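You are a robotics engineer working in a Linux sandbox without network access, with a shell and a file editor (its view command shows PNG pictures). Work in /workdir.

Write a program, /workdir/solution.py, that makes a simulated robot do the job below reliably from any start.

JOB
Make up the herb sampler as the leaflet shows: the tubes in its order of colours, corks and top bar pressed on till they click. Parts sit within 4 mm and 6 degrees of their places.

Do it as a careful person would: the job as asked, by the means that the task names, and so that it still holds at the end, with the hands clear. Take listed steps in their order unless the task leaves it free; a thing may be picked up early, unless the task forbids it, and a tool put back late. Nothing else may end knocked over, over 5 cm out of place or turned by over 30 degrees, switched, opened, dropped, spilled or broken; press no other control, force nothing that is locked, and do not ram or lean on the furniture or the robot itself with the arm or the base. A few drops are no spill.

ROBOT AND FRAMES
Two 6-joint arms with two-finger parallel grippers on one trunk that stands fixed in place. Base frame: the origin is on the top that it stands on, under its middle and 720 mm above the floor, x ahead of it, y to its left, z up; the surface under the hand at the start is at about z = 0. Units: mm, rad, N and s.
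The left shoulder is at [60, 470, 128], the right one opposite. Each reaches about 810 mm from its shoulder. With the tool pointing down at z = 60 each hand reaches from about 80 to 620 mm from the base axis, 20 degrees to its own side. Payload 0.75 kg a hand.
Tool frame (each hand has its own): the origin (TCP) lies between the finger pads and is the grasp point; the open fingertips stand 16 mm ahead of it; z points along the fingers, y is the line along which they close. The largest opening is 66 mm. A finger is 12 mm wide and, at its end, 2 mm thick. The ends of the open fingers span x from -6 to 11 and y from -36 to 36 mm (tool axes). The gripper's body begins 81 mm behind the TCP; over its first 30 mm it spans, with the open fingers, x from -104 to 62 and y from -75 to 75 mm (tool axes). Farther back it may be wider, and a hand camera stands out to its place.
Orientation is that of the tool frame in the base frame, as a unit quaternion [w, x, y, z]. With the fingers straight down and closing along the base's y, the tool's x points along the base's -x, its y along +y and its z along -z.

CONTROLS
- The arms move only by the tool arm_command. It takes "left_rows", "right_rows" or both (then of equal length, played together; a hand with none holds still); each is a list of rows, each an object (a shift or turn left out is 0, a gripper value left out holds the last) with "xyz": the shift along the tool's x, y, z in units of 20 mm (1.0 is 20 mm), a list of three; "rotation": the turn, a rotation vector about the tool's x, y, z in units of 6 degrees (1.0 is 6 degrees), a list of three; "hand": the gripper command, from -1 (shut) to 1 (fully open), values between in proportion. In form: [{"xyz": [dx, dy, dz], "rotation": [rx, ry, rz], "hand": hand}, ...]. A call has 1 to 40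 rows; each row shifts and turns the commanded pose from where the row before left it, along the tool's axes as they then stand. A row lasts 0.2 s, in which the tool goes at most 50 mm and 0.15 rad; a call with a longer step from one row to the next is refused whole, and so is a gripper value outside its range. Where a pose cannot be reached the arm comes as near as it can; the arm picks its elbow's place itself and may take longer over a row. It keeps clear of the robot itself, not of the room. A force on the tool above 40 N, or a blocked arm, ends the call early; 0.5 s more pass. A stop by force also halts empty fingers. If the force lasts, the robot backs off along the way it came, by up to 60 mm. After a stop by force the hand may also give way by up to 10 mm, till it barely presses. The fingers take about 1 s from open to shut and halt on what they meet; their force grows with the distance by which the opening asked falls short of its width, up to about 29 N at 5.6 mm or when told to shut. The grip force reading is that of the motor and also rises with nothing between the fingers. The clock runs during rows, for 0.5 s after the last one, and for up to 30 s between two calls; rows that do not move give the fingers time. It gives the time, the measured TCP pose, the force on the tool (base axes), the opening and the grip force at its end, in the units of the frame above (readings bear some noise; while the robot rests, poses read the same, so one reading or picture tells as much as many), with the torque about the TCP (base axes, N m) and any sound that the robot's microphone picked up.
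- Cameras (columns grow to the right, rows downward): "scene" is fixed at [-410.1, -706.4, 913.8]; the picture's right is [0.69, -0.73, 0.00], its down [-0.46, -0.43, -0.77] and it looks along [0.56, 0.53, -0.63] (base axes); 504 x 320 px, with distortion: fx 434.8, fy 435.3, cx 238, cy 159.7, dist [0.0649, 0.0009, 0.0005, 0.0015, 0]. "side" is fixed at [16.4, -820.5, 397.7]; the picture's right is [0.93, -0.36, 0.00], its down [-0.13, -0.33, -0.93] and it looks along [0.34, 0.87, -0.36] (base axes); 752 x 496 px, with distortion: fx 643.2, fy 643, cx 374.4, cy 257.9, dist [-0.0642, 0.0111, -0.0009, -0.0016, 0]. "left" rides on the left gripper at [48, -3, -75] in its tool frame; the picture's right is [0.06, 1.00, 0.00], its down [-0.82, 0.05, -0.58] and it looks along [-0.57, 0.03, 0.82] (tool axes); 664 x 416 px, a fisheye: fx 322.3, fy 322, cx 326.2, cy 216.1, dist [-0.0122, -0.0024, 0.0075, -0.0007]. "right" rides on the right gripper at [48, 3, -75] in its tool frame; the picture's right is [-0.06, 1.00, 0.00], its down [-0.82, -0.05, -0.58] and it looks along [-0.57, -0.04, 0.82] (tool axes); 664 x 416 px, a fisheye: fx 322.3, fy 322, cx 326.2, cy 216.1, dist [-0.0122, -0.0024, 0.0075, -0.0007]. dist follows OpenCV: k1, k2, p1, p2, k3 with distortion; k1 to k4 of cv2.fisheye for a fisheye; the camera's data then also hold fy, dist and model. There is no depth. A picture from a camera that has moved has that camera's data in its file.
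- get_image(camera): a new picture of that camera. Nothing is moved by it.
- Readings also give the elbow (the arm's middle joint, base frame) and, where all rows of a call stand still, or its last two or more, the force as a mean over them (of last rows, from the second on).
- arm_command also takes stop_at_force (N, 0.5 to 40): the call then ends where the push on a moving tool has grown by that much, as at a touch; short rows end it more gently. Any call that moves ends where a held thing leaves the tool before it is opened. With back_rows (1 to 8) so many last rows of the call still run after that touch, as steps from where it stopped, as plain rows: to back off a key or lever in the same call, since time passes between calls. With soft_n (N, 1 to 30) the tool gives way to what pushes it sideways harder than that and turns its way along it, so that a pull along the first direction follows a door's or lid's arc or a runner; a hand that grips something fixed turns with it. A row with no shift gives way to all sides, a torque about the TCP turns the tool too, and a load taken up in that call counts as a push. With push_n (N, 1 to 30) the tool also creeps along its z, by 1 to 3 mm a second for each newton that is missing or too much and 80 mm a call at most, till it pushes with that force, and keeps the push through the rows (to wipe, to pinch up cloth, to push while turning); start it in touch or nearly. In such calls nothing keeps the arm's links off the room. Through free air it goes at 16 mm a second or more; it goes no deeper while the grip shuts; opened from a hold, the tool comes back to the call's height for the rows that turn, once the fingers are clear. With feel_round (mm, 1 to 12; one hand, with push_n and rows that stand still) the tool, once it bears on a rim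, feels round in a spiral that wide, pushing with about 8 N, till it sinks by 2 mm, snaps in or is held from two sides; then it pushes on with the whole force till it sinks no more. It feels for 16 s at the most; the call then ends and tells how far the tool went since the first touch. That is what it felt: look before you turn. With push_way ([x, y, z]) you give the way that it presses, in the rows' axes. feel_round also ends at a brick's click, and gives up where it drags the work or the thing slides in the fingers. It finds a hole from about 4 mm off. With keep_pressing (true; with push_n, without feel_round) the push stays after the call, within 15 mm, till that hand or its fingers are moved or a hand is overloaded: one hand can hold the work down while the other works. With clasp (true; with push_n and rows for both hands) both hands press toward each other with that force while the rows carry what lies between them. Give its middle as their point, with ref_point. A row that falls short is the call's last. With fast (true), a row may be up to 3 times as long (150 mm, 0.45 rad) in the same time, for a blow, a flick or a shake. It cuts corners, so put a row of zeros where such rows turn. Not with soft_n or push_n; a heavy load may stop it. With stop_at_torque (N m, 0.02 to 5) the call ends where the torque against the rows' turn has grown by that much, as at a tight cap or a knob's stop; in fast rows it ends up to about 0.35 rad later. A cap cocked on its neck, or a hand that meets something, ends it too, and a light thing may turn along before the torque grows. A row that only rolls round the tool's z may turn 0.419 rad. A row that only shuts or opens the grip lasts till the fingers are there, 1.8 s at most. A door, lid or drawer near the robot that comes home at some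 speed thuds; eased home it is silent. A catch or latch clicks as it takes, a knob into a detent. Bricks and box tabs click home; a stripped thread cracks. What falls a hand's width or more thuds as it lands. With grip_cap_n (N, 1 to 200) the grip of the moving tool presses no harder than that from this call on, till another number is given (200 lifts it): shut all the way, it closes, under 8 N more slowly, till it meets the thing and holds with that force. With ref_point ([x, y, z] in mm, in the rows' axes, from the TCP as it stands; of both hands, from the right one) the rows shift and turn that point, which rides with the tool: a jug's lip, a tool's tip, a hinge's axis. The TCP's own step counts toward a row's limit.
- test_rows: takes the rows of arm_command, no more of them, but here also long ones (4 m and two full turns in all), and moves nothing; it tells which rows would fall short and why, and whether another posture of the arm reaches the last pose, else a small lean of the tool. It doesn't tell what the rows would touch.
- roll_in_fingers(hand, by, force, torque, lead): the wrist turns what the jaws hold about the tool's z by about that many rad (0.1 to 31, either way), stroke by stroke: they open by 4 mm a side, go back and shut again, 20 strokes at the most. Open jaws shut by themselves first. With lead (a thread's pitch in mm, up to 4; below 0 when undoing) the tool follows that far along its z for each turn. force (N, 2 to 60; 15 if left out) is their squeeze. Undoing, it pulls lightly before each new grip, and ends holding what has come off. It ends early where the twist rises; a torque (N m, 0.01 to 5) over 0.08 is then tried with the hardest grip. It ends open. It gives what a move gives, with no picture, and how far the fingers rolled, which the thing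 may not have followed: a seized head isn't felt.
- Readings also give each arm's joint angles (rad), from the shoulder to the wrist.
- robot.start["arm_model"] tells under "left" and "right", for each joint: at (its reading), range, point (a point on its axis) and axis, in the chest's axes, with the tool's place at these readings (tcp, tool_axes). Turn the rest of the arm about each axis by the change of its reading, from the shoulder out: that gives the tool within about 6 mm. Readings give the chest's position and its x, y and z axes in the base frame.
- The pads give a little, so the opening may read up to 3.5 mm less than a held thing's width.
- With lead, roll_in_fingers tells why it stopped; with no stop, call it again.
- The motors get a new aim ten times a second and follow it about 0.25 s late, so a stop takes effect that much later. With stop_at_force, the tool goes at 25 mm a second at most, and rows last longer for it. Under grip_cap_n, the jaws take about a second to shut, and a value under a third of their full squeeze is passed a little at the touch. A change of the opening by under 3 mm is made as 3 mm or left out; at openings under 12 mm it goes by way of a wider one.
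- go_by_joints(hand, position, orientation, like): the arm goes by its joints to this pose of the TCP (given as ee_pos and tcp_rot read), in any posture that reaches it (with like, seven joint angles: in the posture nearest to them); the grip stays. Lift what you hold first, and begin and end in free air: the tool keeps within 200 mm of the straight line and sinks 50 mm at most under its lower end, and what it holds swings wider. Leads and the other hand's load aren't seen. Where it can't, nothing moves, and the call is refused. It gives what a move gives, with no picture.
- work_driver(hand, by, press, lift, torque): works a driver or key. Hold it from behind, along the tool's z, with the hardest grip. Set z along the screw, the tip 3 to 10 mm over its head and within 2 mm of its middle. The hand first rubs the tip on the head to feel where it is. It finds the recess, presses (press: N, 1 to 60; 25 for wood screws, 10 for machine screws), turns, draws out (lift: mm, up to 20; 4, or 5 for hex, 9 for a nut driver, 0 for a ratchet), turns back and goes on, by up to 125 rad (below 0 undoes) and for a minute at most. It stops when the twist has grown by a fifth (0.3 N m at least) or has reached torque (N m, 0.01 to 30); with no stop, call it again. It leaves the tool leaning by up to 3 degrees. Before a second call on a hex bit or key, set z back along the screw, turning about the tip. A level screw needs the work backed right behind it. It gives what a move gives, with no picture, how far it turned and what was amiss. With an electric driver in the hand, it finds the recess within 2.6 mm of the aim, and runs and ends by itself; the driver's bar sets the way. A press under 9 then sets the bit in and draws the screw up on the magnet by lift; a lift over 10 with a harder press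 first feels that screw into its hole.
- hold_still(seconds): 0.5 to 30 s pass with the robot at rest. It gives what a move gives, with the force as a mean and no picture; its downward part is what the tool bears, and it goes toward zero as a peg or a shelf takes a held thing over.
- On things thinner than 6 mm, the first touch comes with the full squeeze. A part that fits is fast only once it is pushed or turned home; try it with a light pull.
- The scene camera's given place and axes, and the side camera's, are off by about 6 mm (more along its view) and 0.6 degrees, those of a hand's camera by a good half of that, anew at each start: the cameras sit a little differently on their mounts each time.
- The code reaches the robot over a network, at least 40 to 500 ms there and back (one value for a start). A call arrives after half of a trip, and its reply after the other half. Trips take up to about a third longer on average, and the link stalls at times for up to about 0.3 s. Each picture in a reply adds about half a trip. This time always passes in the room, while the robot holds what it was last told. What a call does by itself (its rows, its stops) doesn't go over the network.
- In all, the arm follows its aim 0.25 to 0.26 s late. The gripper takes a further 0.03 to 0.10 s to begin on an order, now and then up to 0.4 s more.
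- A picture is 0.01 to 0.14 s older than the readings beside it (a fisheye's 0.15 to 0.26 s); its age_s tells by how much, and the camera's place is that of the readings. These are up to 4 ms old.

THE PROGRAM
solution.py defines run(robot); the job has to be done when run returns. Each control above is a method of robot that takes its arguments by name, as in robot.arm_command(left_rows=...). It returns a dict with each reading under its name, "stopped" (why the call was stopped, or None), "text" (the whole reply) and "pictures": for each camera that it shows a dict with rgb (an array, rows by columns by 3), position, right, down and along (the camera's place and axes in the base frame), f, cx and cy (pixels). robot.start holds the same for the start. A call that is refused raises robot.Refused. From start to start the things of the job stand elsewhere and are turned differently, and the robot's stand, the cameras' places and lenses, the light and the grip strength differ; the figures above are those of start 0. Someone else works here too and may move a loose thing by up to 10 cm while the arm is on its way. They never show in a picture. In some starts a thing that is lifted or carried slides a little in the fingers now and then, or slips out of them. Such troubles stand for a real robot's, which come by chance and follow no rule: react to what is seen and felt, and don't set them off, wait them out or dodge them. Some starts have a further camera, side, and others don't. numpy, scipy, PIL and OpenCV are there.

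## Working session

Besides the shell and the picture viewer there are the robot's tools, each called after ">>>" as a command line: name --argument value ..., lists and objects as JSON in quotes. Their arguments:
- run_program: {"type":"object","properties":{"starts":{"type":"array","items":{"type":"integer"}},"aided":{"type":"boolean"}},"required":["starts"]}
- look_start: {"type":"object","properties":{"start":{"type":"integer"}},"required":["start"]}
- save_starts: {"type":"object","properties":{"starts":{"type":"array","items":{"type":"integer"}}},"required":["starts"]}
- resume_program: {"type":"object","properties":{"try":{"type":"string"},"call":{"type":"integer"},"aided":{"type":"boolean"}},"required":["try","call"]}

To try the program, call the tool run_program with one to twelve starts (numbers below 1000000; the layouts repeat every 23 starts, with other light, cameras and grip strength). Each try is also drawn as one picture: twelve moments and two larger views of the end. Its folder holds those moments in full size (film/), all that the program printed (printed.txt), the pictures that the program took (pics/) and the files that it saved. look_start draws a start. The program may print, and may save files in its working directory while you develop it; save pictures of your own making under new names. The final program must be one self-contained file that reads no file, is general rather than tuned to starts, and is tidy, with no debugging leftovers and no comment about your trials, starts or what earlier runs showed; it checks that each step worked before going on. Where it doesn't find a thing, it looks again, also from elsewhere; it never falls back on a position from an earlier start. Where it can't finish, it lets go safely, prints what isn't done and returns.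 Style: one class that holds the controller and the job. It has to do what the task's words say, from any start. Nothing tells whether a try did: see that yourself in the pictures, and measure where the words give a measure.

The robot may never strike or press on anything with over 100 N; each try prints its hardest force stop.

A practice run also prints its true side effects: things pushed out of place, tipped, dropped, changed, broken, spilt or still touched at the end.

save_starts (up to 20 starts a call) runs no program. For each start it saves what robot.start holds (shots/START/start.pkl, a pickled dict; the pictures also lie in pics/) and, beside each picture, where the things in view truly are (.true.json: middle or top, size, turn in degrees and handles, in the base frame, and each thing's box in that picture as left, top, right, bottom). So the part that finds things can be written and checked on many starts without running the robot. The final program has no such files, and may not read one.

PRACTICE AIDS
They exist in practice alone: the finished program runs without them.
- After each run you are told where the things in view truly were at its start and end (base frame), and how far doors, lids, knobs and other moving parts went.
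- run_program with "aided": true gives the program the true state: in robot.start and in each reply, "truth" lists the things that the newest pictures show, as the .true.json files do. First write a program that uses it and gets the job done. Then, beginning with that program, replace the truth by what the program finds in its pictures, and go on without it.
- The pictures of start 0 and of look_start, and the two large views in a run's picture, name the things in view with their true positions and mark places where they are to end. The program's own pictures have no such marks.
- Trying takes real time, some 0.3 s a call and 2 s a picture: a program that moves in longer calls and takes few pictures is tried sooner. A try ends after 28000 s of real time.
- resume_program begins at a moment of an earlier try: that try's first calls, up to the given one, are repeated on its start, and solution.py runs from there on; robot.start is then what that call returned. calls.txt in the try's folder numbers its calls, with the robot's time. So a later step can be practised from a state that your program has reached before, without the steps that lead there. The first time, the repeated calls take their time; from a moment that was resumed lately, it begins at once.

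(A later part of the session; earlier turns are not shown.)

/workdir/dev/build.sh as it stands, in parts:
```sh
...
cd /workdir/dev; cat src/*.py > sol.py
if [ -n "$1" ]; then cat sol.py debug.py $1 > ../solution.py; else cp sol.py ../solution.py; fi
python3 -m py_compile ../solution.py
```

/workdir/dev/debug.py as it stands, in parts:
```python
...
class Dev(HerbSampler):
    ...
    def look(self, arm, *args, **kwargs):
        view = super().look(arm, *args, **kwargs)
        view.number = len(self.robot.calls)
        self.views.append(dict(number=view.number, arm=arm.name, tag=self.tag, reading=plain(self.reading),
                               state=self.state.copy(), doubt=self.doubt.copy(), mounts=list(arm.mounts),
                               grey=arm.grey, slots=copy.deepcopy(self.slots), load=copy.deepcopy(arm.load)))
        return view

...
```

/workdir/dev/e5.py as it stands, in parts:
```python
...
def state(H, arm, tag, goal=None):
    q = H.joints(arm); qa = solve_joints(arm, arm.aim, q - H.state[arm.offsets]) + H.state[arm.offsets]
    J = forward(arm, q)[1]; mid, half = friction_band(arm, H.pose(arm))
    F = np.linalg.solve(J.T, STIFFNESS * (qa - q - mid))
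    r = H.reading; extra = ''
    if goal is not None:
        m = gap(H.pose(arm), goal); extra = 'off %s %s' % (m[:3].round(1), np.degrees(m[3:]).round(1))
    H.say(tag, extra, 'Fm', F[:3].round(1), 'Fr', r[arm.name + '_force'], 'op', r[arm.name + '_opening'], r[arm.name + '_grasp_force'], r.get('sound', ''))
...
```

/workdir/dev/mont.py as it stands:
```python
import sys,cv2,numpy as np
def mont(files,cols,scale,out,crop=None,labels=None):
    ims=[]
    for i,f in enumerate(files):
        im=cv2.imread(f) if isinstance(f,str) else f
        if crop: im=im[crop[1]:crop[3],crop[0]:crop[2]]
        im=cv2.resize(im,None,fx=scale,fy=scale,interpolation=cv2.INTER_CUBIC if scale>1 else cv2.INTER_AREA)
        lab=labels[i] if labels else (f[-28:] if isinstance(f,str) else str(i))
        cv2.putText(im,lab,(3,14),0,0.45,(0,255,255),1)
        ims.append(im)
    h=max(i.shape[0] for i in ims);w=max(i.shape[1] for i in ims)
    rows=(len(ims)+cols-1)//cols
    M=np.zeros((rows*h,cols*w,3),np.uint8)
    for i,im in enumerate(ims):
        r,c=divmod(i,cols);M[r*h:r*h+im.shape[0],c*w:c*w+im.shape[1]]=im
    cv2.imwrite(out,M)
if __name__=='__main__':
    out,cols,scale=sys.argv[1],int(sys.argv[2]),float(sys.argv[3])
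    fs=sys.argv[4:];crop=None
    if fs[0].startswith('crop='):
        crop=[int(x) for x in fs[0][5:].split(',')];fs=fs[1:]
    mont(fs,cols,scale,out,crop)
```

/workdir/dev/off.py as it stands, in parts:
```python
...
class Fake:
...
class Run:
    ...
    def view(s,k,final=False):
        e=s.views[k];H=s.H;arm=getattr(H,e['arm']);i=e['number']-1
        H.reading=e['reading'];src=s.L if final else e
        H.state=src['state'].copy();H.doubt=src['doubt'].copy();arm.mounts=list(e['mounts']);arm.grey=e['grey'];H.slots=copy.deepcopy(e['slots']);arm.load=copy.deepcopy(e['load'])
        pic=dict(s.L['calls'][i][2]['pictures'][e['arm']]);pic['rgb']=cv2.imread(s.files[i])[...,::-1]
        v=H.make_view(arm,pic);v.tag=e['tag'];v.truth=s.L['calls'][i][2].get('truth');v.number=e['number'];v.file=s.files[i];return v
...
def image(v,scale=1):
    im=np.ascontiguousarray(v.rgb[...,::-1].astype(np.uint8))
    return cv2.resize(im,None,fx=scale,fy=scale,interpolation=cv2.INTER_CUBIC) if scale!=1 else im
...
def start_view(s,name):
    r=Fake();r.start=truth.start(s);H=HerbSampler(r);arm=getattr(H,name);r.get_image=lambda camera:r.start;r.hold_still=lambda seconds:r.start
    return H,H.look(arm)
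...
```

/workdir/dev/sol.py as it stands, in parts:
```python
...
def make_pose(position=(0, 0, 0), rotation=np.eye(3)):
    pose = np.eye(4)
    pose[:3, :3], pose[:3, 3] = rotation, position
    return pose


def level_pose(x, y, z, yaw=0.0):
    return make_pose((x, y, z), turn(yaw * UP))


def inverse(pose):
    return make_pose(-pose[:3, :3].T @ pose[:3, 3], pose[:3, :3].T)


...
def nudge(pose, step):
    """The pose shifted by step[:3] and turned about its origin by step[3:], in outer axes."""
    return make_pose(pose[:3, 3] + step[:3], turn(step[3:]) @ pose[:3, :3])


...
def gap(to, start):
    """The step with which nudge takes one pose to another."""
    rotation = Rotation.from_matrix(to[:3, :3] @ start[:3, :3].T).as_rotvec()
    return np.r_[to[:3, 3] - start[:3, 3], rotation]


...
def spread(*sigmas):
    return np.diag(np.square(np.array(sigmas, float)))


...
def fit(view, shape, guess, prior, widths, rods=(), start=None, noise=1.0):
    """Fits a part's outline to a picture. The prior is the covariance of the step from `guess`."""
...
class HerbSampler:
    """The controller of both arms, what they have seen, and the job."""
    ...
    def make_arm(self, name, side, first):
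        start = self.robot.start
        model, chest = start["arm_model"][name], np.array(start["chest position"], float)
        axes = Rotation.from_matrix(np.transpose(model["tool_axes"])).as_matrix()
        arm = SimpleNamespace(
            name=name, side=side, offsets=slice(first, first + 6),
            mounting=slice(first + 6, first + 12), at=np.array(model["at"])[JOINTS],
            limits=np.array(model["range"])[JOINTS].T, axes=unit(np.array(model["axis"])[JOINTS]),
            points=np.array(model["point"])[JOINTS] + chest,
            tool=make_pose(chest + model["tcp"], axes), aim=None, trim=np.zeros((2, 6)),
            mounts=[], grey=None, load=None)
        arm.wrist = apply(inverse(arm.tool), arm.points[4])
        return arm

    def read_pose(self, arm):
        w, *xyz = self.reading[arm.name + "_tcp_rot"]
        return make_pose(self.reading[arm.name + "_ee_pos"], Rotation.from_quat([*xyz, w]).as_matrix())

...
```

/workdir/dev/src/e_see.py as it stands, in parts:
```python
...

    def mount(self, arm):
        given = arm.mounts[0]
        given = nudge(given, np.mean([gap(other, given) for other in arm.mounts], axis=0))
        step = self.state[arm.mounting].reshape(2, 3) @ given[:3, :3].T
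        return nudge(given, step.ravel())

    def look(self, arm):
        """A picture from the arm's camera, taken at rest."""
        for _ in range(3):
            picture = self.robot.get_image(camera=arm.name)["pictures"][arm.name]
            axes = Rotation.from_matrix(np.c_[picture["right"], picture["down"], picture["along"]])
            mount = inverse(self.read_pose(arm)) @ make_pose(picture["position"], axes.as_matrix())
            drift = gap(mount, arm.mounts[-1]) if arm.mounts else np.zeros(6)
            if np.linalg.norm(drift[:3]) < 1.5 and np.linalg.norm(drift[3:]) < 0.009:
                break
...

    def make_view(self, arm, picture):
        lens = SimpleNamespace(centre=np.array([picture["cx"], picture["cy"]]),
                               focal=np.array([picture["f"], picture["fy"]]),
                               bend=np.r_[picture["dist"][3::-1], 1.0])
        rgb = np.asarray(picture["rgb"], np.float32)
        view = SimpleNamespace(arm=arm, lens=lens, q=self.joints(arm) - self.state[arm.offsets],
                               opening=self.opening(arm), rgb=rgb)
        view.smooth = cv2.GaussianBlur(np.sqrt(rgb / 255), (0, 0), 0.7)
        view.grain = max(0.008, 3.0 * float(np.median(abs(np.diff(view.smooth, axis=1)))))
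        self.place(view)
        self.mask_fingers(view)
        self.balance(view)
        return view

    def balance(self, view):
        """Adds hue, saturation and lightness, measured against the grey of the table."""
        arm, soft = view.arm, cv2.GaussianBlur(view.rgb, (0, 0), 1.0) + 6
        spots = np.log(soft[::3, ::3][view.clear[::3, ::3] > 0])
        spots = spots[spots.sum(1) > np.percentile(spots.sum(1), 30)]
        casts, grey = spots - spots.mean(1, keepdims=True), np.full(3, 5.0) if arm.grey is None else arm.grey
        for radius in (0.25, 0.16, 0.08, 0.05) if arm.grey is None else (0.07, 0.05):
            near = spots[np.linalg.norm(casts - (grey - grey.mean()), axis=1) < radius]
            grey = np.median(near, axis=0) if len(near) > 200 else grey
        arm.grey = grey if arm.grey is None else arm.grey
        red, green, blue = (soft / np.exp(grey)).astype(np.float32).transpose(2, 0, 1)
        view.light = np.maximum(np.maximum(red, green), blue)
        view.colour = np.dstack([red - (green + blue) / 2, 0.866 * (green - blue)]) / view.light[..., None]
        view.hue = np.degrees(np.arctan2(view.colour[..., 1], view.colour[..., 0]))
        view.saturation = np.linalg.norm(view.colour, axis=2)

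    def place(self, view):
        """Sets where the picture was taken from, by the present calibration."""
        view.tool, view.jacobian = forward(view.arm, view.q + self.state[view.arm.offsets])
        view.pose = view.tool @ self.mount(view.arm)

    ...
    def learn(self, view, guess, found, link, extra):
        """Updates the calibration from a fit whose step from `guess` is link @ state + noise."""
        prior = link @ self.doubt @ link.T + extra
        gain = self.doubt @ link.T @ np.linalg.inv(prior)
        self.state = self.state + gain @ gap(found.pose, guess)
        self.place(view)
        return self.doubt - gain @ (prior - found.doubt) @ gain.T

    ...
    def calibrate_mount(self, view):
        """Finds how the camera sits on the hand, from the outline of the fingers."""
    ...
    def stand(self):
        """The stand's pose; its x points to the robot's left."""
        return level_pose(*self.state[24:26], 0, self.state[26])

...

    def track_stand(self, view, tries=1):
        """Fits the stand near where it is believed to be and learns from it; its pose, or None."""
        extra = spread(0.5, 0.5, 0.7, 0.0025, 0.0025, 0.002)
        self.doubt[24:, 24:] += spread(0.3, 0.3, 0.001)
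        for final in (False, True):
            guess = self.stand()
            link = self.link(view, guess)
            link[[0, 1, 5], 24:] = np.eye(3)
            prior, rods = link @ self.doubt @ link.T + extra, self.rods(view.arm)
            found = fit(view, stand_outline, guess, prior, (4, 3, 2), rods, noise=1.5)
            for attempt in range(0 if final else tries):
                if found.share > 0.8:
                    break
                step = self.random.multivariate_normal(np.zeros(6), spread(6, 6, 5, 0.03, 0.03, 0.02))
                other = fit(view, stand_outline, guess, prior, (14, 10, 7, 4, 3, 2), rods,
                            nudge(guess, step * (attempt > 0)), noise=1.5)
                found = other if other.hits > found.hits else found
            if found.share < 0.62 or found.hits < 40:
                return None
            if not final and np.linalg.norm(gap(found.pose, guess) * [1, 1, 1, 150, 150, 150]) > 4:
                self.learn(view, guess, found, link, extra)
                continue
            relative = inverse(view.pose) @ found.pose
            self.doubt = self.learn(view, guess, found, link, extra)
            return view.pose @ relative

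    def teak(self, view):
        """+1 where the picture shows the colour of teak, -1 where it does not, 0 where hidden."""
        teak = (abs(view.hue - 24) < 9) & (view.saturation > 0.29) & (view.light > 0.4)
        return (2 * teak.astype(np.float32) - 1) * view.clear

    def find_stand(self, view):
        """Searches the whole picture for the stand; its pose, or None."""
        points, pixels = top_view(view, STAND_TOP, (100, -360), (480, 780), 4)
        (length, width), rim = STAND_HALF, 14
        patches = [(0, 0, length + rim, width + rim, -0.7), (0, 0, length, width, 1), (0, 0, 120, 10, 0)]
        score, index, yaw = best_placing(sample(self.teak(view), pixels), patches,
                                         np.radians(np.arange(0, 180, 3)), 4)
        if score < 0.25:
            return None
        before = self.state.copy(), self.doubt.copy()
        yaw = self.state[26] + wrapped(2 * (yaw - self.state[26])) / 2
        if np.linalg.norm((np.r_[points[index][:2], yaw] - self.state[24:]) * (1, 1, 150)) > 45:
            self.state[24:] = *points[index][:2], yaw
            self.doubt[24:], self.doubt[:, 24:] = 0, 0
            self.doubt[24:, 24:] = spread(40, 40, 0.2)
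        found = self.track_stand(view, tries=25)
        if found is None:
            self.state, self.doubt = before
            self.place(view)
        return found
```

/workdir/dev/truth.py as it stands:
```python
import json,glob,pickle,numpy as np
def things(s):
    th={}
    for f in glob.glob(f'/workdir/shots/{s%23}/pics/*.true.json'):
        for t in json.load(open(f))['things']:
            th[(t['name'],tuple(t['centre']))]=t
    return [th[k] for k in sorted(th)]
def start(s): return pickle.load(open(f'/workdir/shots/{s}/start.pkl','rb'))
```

View /tmp/a.png

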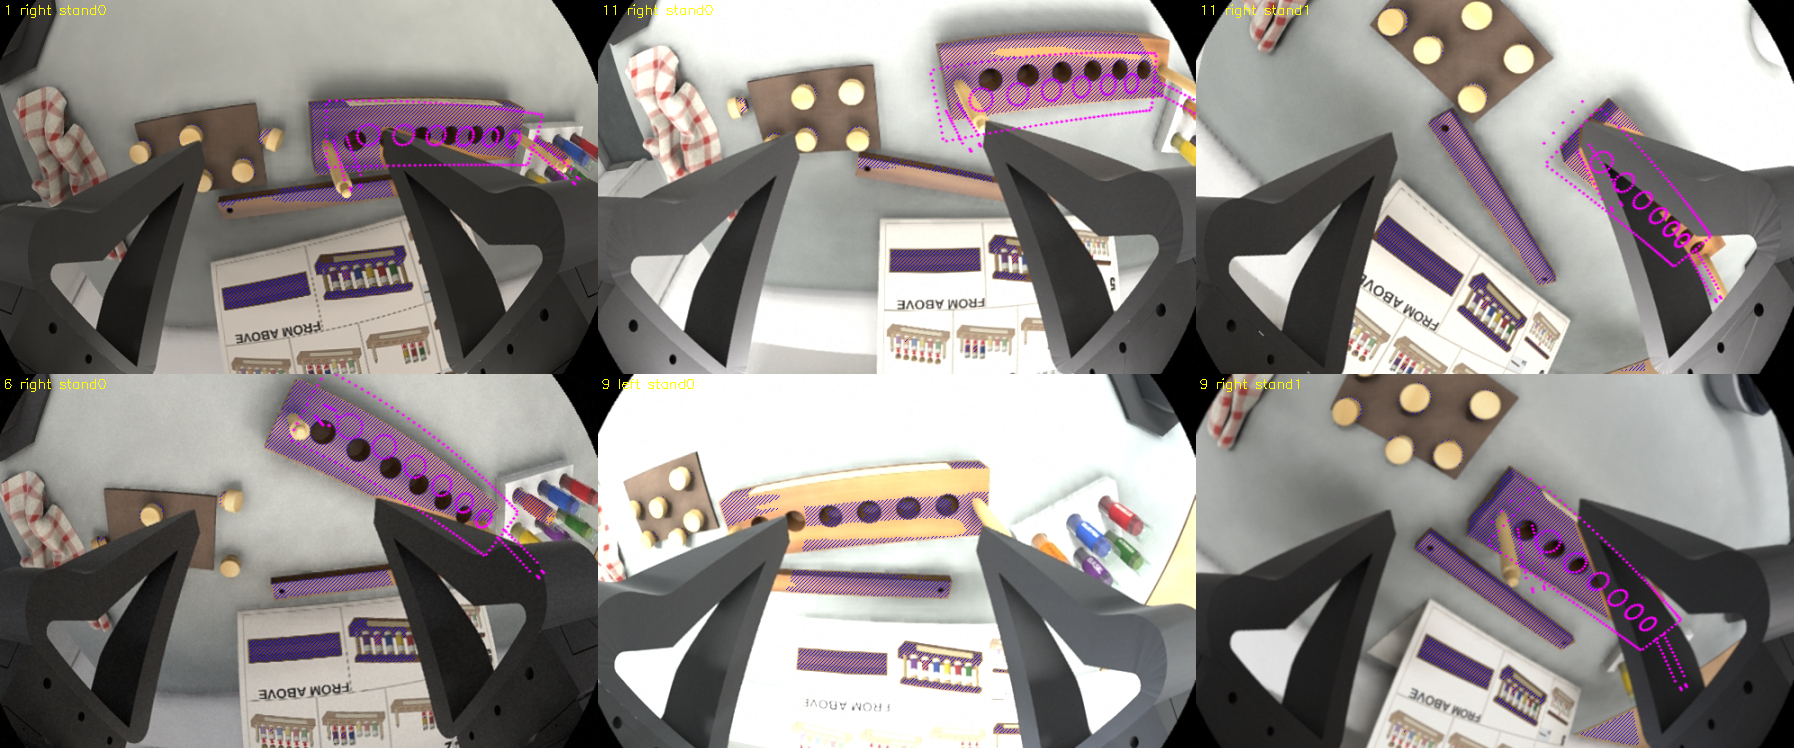

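```bash
cd /workdir/dev; cat > t23.py <<'E'
from off import *
out=[]
for s in list(range(25))+[46]:
  for name in ('left','right'):
    H,v=start_view(s,name);m=v.clear>0
    out.append((round(float((v.rgb[m].min(1)>250).mean()),2),np.exp(v.arm.grey).round().astype(int).tolist(),s,name[0]))
out.sort(key=lambda o:-sum(o[1]));print(out[:10]);print(out[-4:])
R=Run('009_start9');ims=[image(R.view(k)) for k in (4,5,6,7)];R=Run('009_start11');ims+=[image(R.view(k)) for k in (0,10)]
mont(ims,3,0.9,'/tmp/a.png')
E
python3 t23.py
```

```text
[(0.47, [260, 261, 260], 9, 'l'), (0.13, [226, 227, 222], 20, 'l'), (0.0, [206, 210, 207], 18, 'r'), (0.0, [209, 210, 203], 11, 'r'), (0.02, [213, 206, 193], 24, 'r'), (0.0, [199, 199, 193], 13, 'r'), (0.02, [195, 200, 194], 24, 'l'), (0.0, [197, 198, 189], 8, 'r'), (0.0, [194, 199, 191], 13, 'l'), (0.0, [193, 199, 190], 0, 'l')]
[(0.0, [125, 141, 142], 21, 'r'), (0.0, [130, 133, 130], 2, 'r'), (0.0, [136, 131, 124], 4, 'l'), (0.0, [116, 123, 120], 15, 'r')]Traceback (most recent call last):
  File "/workdir/dev/t23.py", line 8, in <module>
    R=Run('009_start9');ims=[image(R.view(k)) for k in (4,5,6,7)];R=Run('009_start11');ims+=[image(R.view(k)) for k in (0,10)]
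                                   ~~~~~~^^^
  File "/workdir/dev/off.py", line 20, in view
    pic=dict(s.L['calls'][i][2]['pictures'][e['arm']]);pic['rgb']=cv2.imread(s.files[i])[...,::-1]
             ~~~~~~~~~~~~~~~~~~~~~~~~~~~~~~^^^^^^^^^^
KeyError: 'left'
```

View /tmp/a.png

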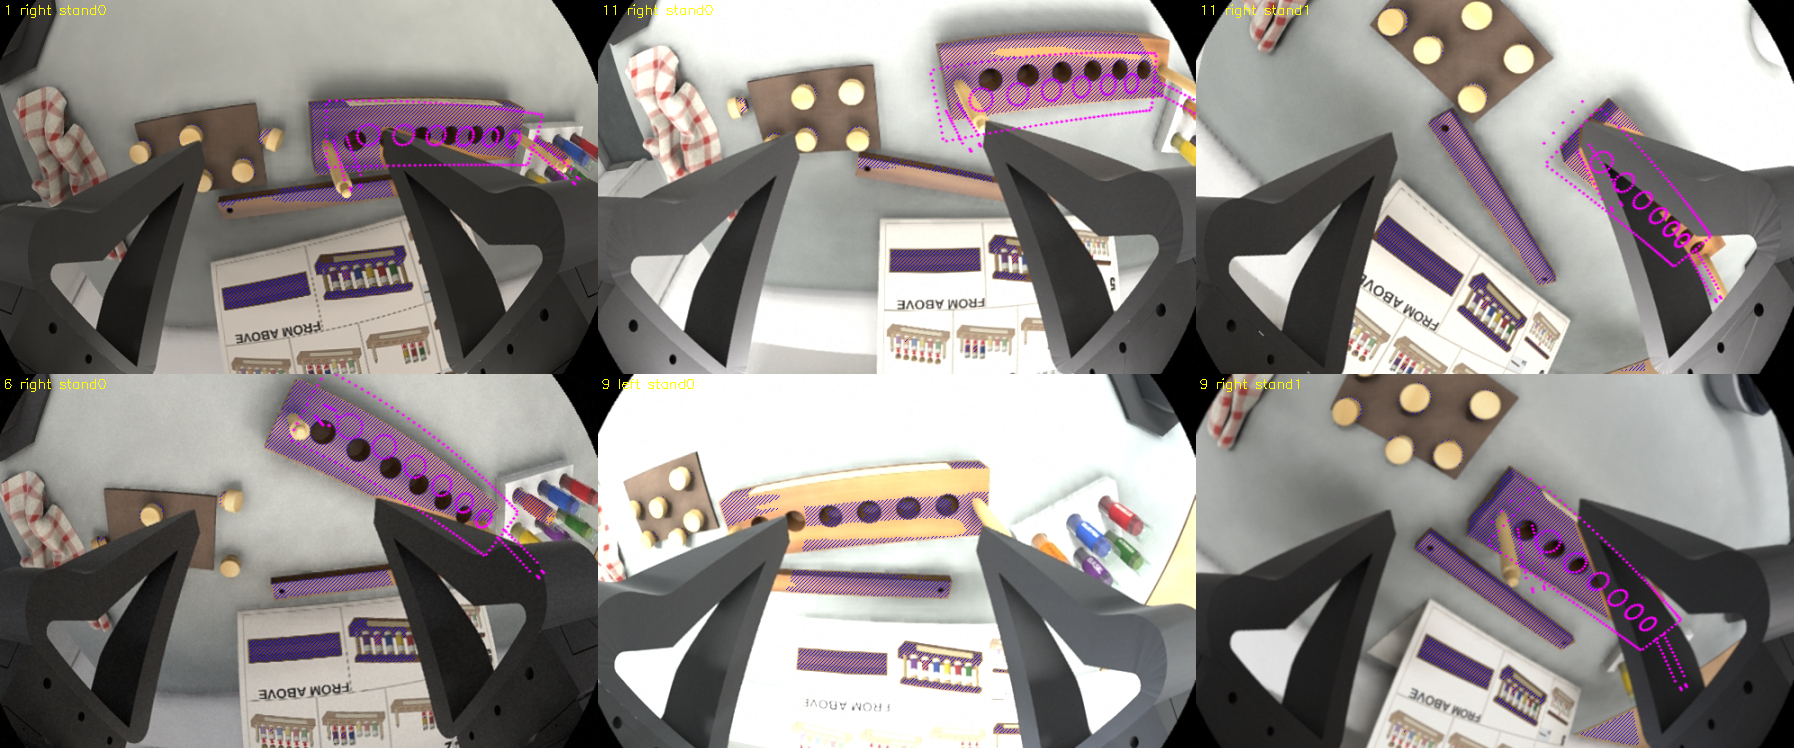

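```bash
cd /workdir/dev; sed -i "s/i=e\['number'\]-1$/i=max(j for j in s.files if j<e['number'])/" off.py; cat > t24.py <<'E'
from off import *
for s in (4,9,8):
    R=Run(f'009_start{s}');H=R.H;first={}
    for i,c in enumerate(R.L['calls']):
        if c[0]=='get_image':
            arm=getattr(H,c[1]['camera']);p=c[2]['pictures'][arm.name]
            m=inverse(H.read_pose(arm))@make_pose(p['position'],Rotation.from_matrix(np.c_[p['right'],p['down'],p['along']]).as_matrix())
            first.setdefault(arm.name,m);d=gap(m,first[arm.name]);print(s,i,arm.name,d[:3].round(1),(d[3:]*1000).round(0),p.get('age_s'))
        else: H.reading=c[2]
    if s==9: break
E
python3 t24.py; python3 t23.py >/dev/null
```

```text
4 3 right [0. 0. 0.] [0. 0. 0.] 0.195
4 5 left [0. 0. 0.] [0. 0. 0.] 0.251
4 7 left [-1.3  0.5 -0.4] [-0. -2. -0.] 0.24
4 9 left [ 0.1 -0.3  0.3] [ 2. -1.  1.] 0.233
4 11 left [ 0.2 -0.3  0.2] [ 0. -1.  1.] 0.229
4 13 left [-0.  -0.3  0.2] [1. 1. 0.] 0.249
4 16 left [-0.1 -0.1  0.1] [ 1. -1. -0.] 0.257
4 18 left [-1.1  2.2  0.4] [-6.  2.  1.] 0.254
4 20 left [-1.2  1.2  0.4] [1. 1. 1.] 0.248
4 22 left [-1.3  1.3  0.4] [1. 2. 1.] 0.258
4 25 left [-1.1  0.4  0.2] [ 1.  0. -1.] 0.254
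4 27 left [ 0.  -0.4  0. ] [ 0. -0. -1.] 0.255
4 29 right [-0.4 -0.   0.1] [-1.  2.  2.] 0.194
4 31 right [-0.3  0.1 -0.1] [ 2.  3. -1.] 0.203
4 33 right [-0.5  0.   0.2] [1. 2. 1.] 0.189
9 3 right [0. 0. 0.] [0. 0. 0.] 0.178
9 5 left [0. 0. 0.] [0. 0. 0.] 0.215
9 7 left [-0.8  0.5  0. ] [-2. -1.  0.] 0.227
9 9 left [ 0.2 -0.2  0. ] [-1.  1.  2.] 0.223
9 11 left [ 0.1 -0.3 -0.1] [-2.  0.  2.] 0.213
9 13 left [-1.3  1.   0.3] [-5.  2.  1.] 0.228
9 15 left [-1.3  1.   0.3] [-5.  2.  1.] 0.221
9 17 left [-1.3  1.   0.2] [-5.  2.  1.] 0.208
9 20 left [-0.6  0.2 -0.1] [-2.  1.  1.] 0.217
9 22 left [-0.3 -0.   0. ] [-0.  1.  0.] 0.217
9 24 right [-0.  -0.4  0.1] [-1.  1. -1.] 0.18
9 26 right [ 0.1  0.  -0.3] [1. 1. 0.] 0.186
9 28 right [-0.1  0.1 -0.3] [1. 2. 1.] 0.191
```

View /tmp/a.png

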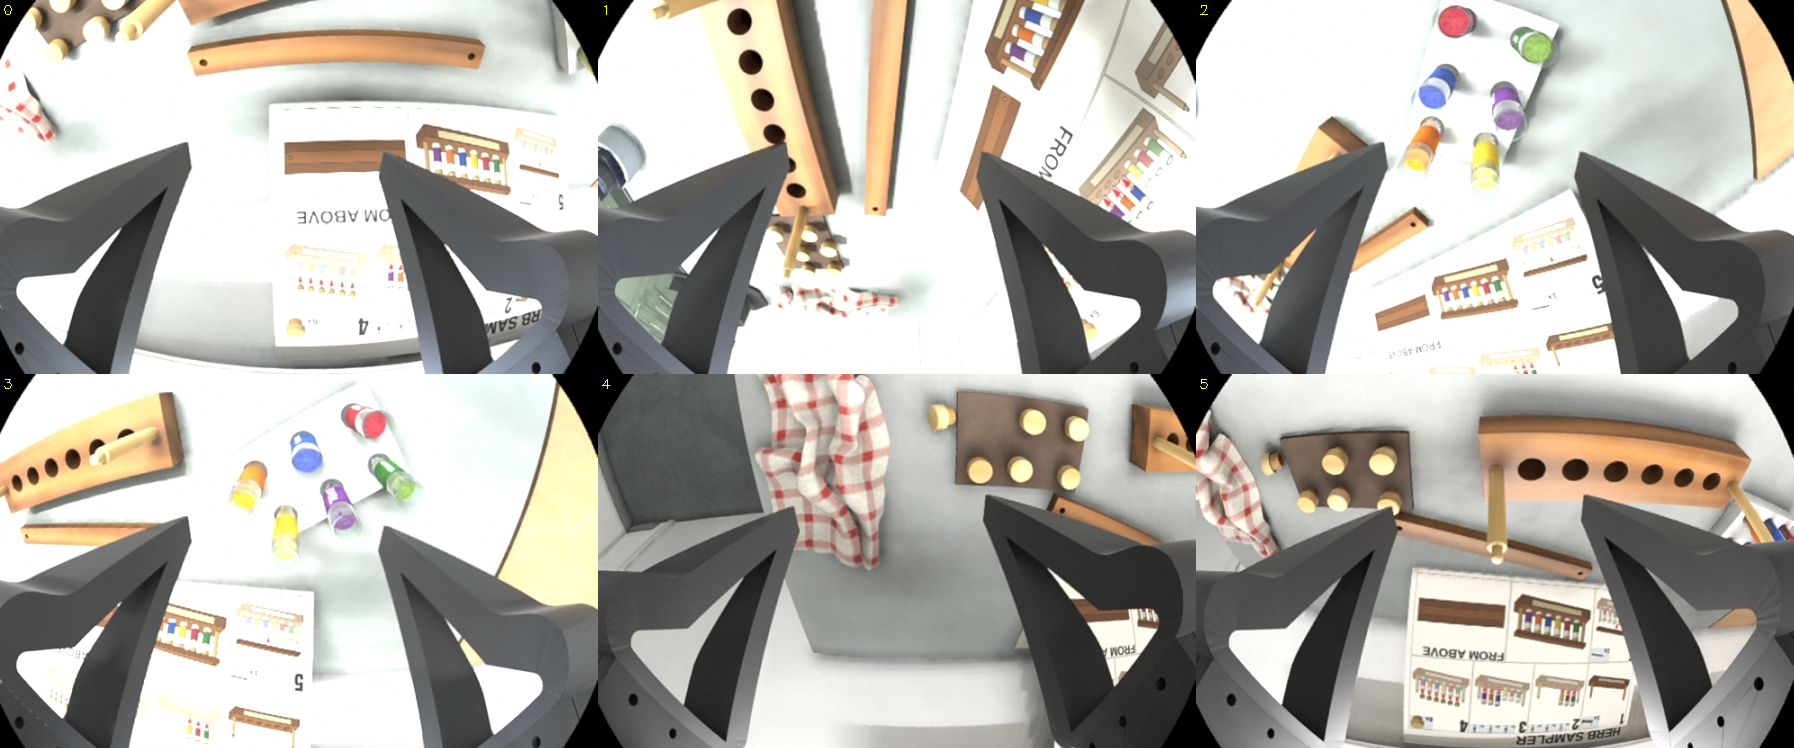

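```bash
cd /workdir/dev; python3 - <<'E'
s=open('src/e_see.py').read()
a=s.index("    def mount(self, arm):");b=s.index("    def make_view(")
s=s[:a]+'''    def mount(self, arm):
        step = self.state[arm.mounting].reshape(2, 3) @ arm.mount[:3, :3].T
        return nudge(arm.mount, step.ravel())

    def look(self, arm):
        """A picture from the arm's camera, taken at rest."""
        self.reading = self.robot.hold_still(seconds=0.5)
        picture = self.robot.get_image(camera=arm.name)["pictures"][arm.name]
        if arm.mount is None:
            axes = Rotation.from_matrix(np.c_[picture["right"], picture["down"], picture["along"]])
            arm.mount = inverse(self.read_pose(arm)) @ make_pose(picture["position"], axes.as_matrix())
        return self.make_view(arm, picture)

'''+s[b:]
a=s.index("    def track_stand(");b=s.index("    def teak(")
s=s[:a]+'''    def track_stand(self, view, tries=3, near=None):
        """Fits the stand near where it is believed to be and learns from it; its pose, or None."""
        extra = spread(0.5, 0.5, 0.7, 0.0025, 0.0025, 0.002)
        self.doubt[24:, 24:] += spread(0.3, 0.3, 0.001)
        before, start, rods = self.state.copy(), near, self.rods(view.arm)
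        for final in (False, True):
            guess = self.stand()
            link = self.link(view, guess)
            link[[0, 1, 5], 24:] = np.eye(3)
            prior = link @ self.doubt @ link.T + extra
            found = fit(view, stand_outline, guess, prior, (4, 3, 2), rods, start, noise=1.5)
            for attempt in range(0 if final else tries):
                if found.share > 0.8:
                    break
                step = (attempt > 0) * self.random.normal(size=6) * (6, 6, 5, 0.03, 0.03, 0.02)
                other = fit(view, stand_outline, guess, prior, (14, 10, 7, 4, 3, 2), rods,
                            nudge(guess if near is None else near, step), noise=1.5)
                found = other if other.hits > found.hits else found
            if found.share < 0.62 or found.hits < 40:
                self.state = before
                self.place(view)
                return None
            seen = inverse(view.pose) @ found.pose
            doubt = self.learn(view, guess, found, link, extra)
            start = view.pose @ seen
            if final or np.linalg.norm(gap(found.pose, guess) * [1, 1, 1, 150, 150, 150]) < 4:
                self.doubt = doubt
                return start

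'''+s[b:]
s=s.replace("teak = (abs(view.hue - 24) < 9) & (view.saturation > 0.29) & (view.light > 0.4)",
"teak = (view.hue > 13) & (view.hue < 33 + 12 * view.glare) & (view.saturation > 0.28) & (view.light > 0.4)")
s=s.replace("        view.saturation = np.linalg.norm(view.colour, axis=2)\n","        view.saturation, view.glare = np.linalg.norm(view.colour, axis=2), soft[..., 0] > 250\n")
s=s.replace("found = self.track_stand(view, tries=25)","found = self.track_stand(view, 25, level_pose(*points[index][:2], 0, yaw))")
open('src/e_see.py','w').write(s)
s=open('src/d_ctrl.py').read()
s=s.replace("mounts=[], grey=None","mount=None, grey=None")
open('src/d_ctrl.py','w').write(s)
s=open('debug.py').read()
s=s.replace("mounts=list(arm.mounts)","mount=arm.mount")
open('debug.py','w').write(s)
s=open('off.py').read()
s=s.replace("arm.mounts=list(e['mounts'])","arm.mount=e['mount'] if 'mount' in e else e['mounts'][0]")
s+='''
def replay(path):
    """views in order with a calibration that is redone by the present code"""
    R=Run(path);r=Fake();r.start=R.L['start'];H=HerbSampler(r)
    for e in R.views:
        arm=getattr(H,e['arm']);i=max(j for j in R.files if j<e['number']);H.reading=e['reading']
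        if arm.mount is None: arm.mount=e['mount'] if 'mount' in e else e['mounts'][0]
        pic=dict(R.L['calls'][i][2]['pictures'][e['arm']]);pic['rgb']=cv2.imread(R.files[i])[...,::-1]
        v=H.make_view(arm,pic);v.tag=e['tag'];v.seed=R.seed;v.number=e['number'];yield H,v
'''
open('off.py','w').write(s)
E
cat src/*.py > sol.py
cat > t25.py <<'E'
from off import *
import sys,time
from multiprocessing import Pool
def one(p):
    out=[];vs=[]
    for H,v in replay(p):
        arm=v.arm
        if getattr(arm,'n',0)<2: arm.n=getattr(arm,'n',0)+H.calibrate_mount(v)
        if v.tag.startswith(('stand','farside')):
            S=H.track_stand(v) if getattr(arm,'ok',0) else None
            if S is None: S=H.find_stand(v)
            arm.ok=getattr(arm,'ok',0) or S is not None
            out.append('%s%s:%d'%(arm.name[0],v.tag[-1],S is not None))
        vs.append(v)
    for v in vs: H.place(v)
    t=[t for t in truth.things(vs[0].seed) if 'teak' in t['name']][0]
    pickle.dump((H.state,H.doubt),open(p+'/recal.pkl','wb'))
    return p[-12:],' '.join(out),(H.state[24:26]-t['centre'][:2]).round(1)
with Pool(2) as P:
    for r in P.map(one,sorted(glob.glob('/workdir/runs/00[79]*'))): print(*r)
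E
OMP_NUM_THREADS=1 OPENBLAS_NUM_THREADS=1 python3 t25.py
```

```text
s/007_start0 l0:1 l1:1 l2:1 le:1 r0:1 r1:1 r2:1 [-3.5 -3.9]
s/007_start5 l0:1 l1:1 l2:1 le:1 r0:1 r1:1 r2:1 [0.7 3.3]
s/009_start1 l0:1 l1:1 l2:1 le:1 r0:1 r1:1 r2:1 [2.5 1. ]
/009_start10 l0:1 l1:1 l2:1 le:1 r0:1 r1:1 r2:1 [ 3.2 -0.6]
/009_start11 l0:1 l1:1 l2:1 le:1 r0:1 r1:0 r2:1 [-0.  -4.9]
/009_start12 l0:1 l1:1 l2:1 le:1 r0:1 r1:1 r2:1 [-1.   1.5]
/009_start15 l0:0 l1:1 l2:1 le:1 r0:1 r1:1 r2:1 [ 8.8 -3.5]
s/009_start2 l0:1 l1:1 l2:1 le:1 r0:1 r1:1 r2:1 [-0.8 -0.1]
/009_start20 l0:1 l1:1 l2:1 le:1 r0:1 r1:1 r2:1 [ 1.1 -1.6]
/009_start22 l0:1 l1:1 l2:1 le:1 r0:1 r1:1 r2:1 [-3.4 -0.4]
s/009_start4 l0:1 l1:1 l2:1 le:1 r0:1 r1:1 r2:1 [ 2.2 -1.6]
s/009_start6 l0:1 l1:1 l2:1 le:1 r0:1 r1:1 r2:1 [-4.5  6.3]
s/009_start8 l0:1 l1:1 l2:1 le:1 r0:1 r1:1 r2:1 [-2.6 -0.6]
s/009_start9 l0:1 l1:1 l2:1 le:1 r0:1 r1:1 r2:1 [-2.6  4.2]
```

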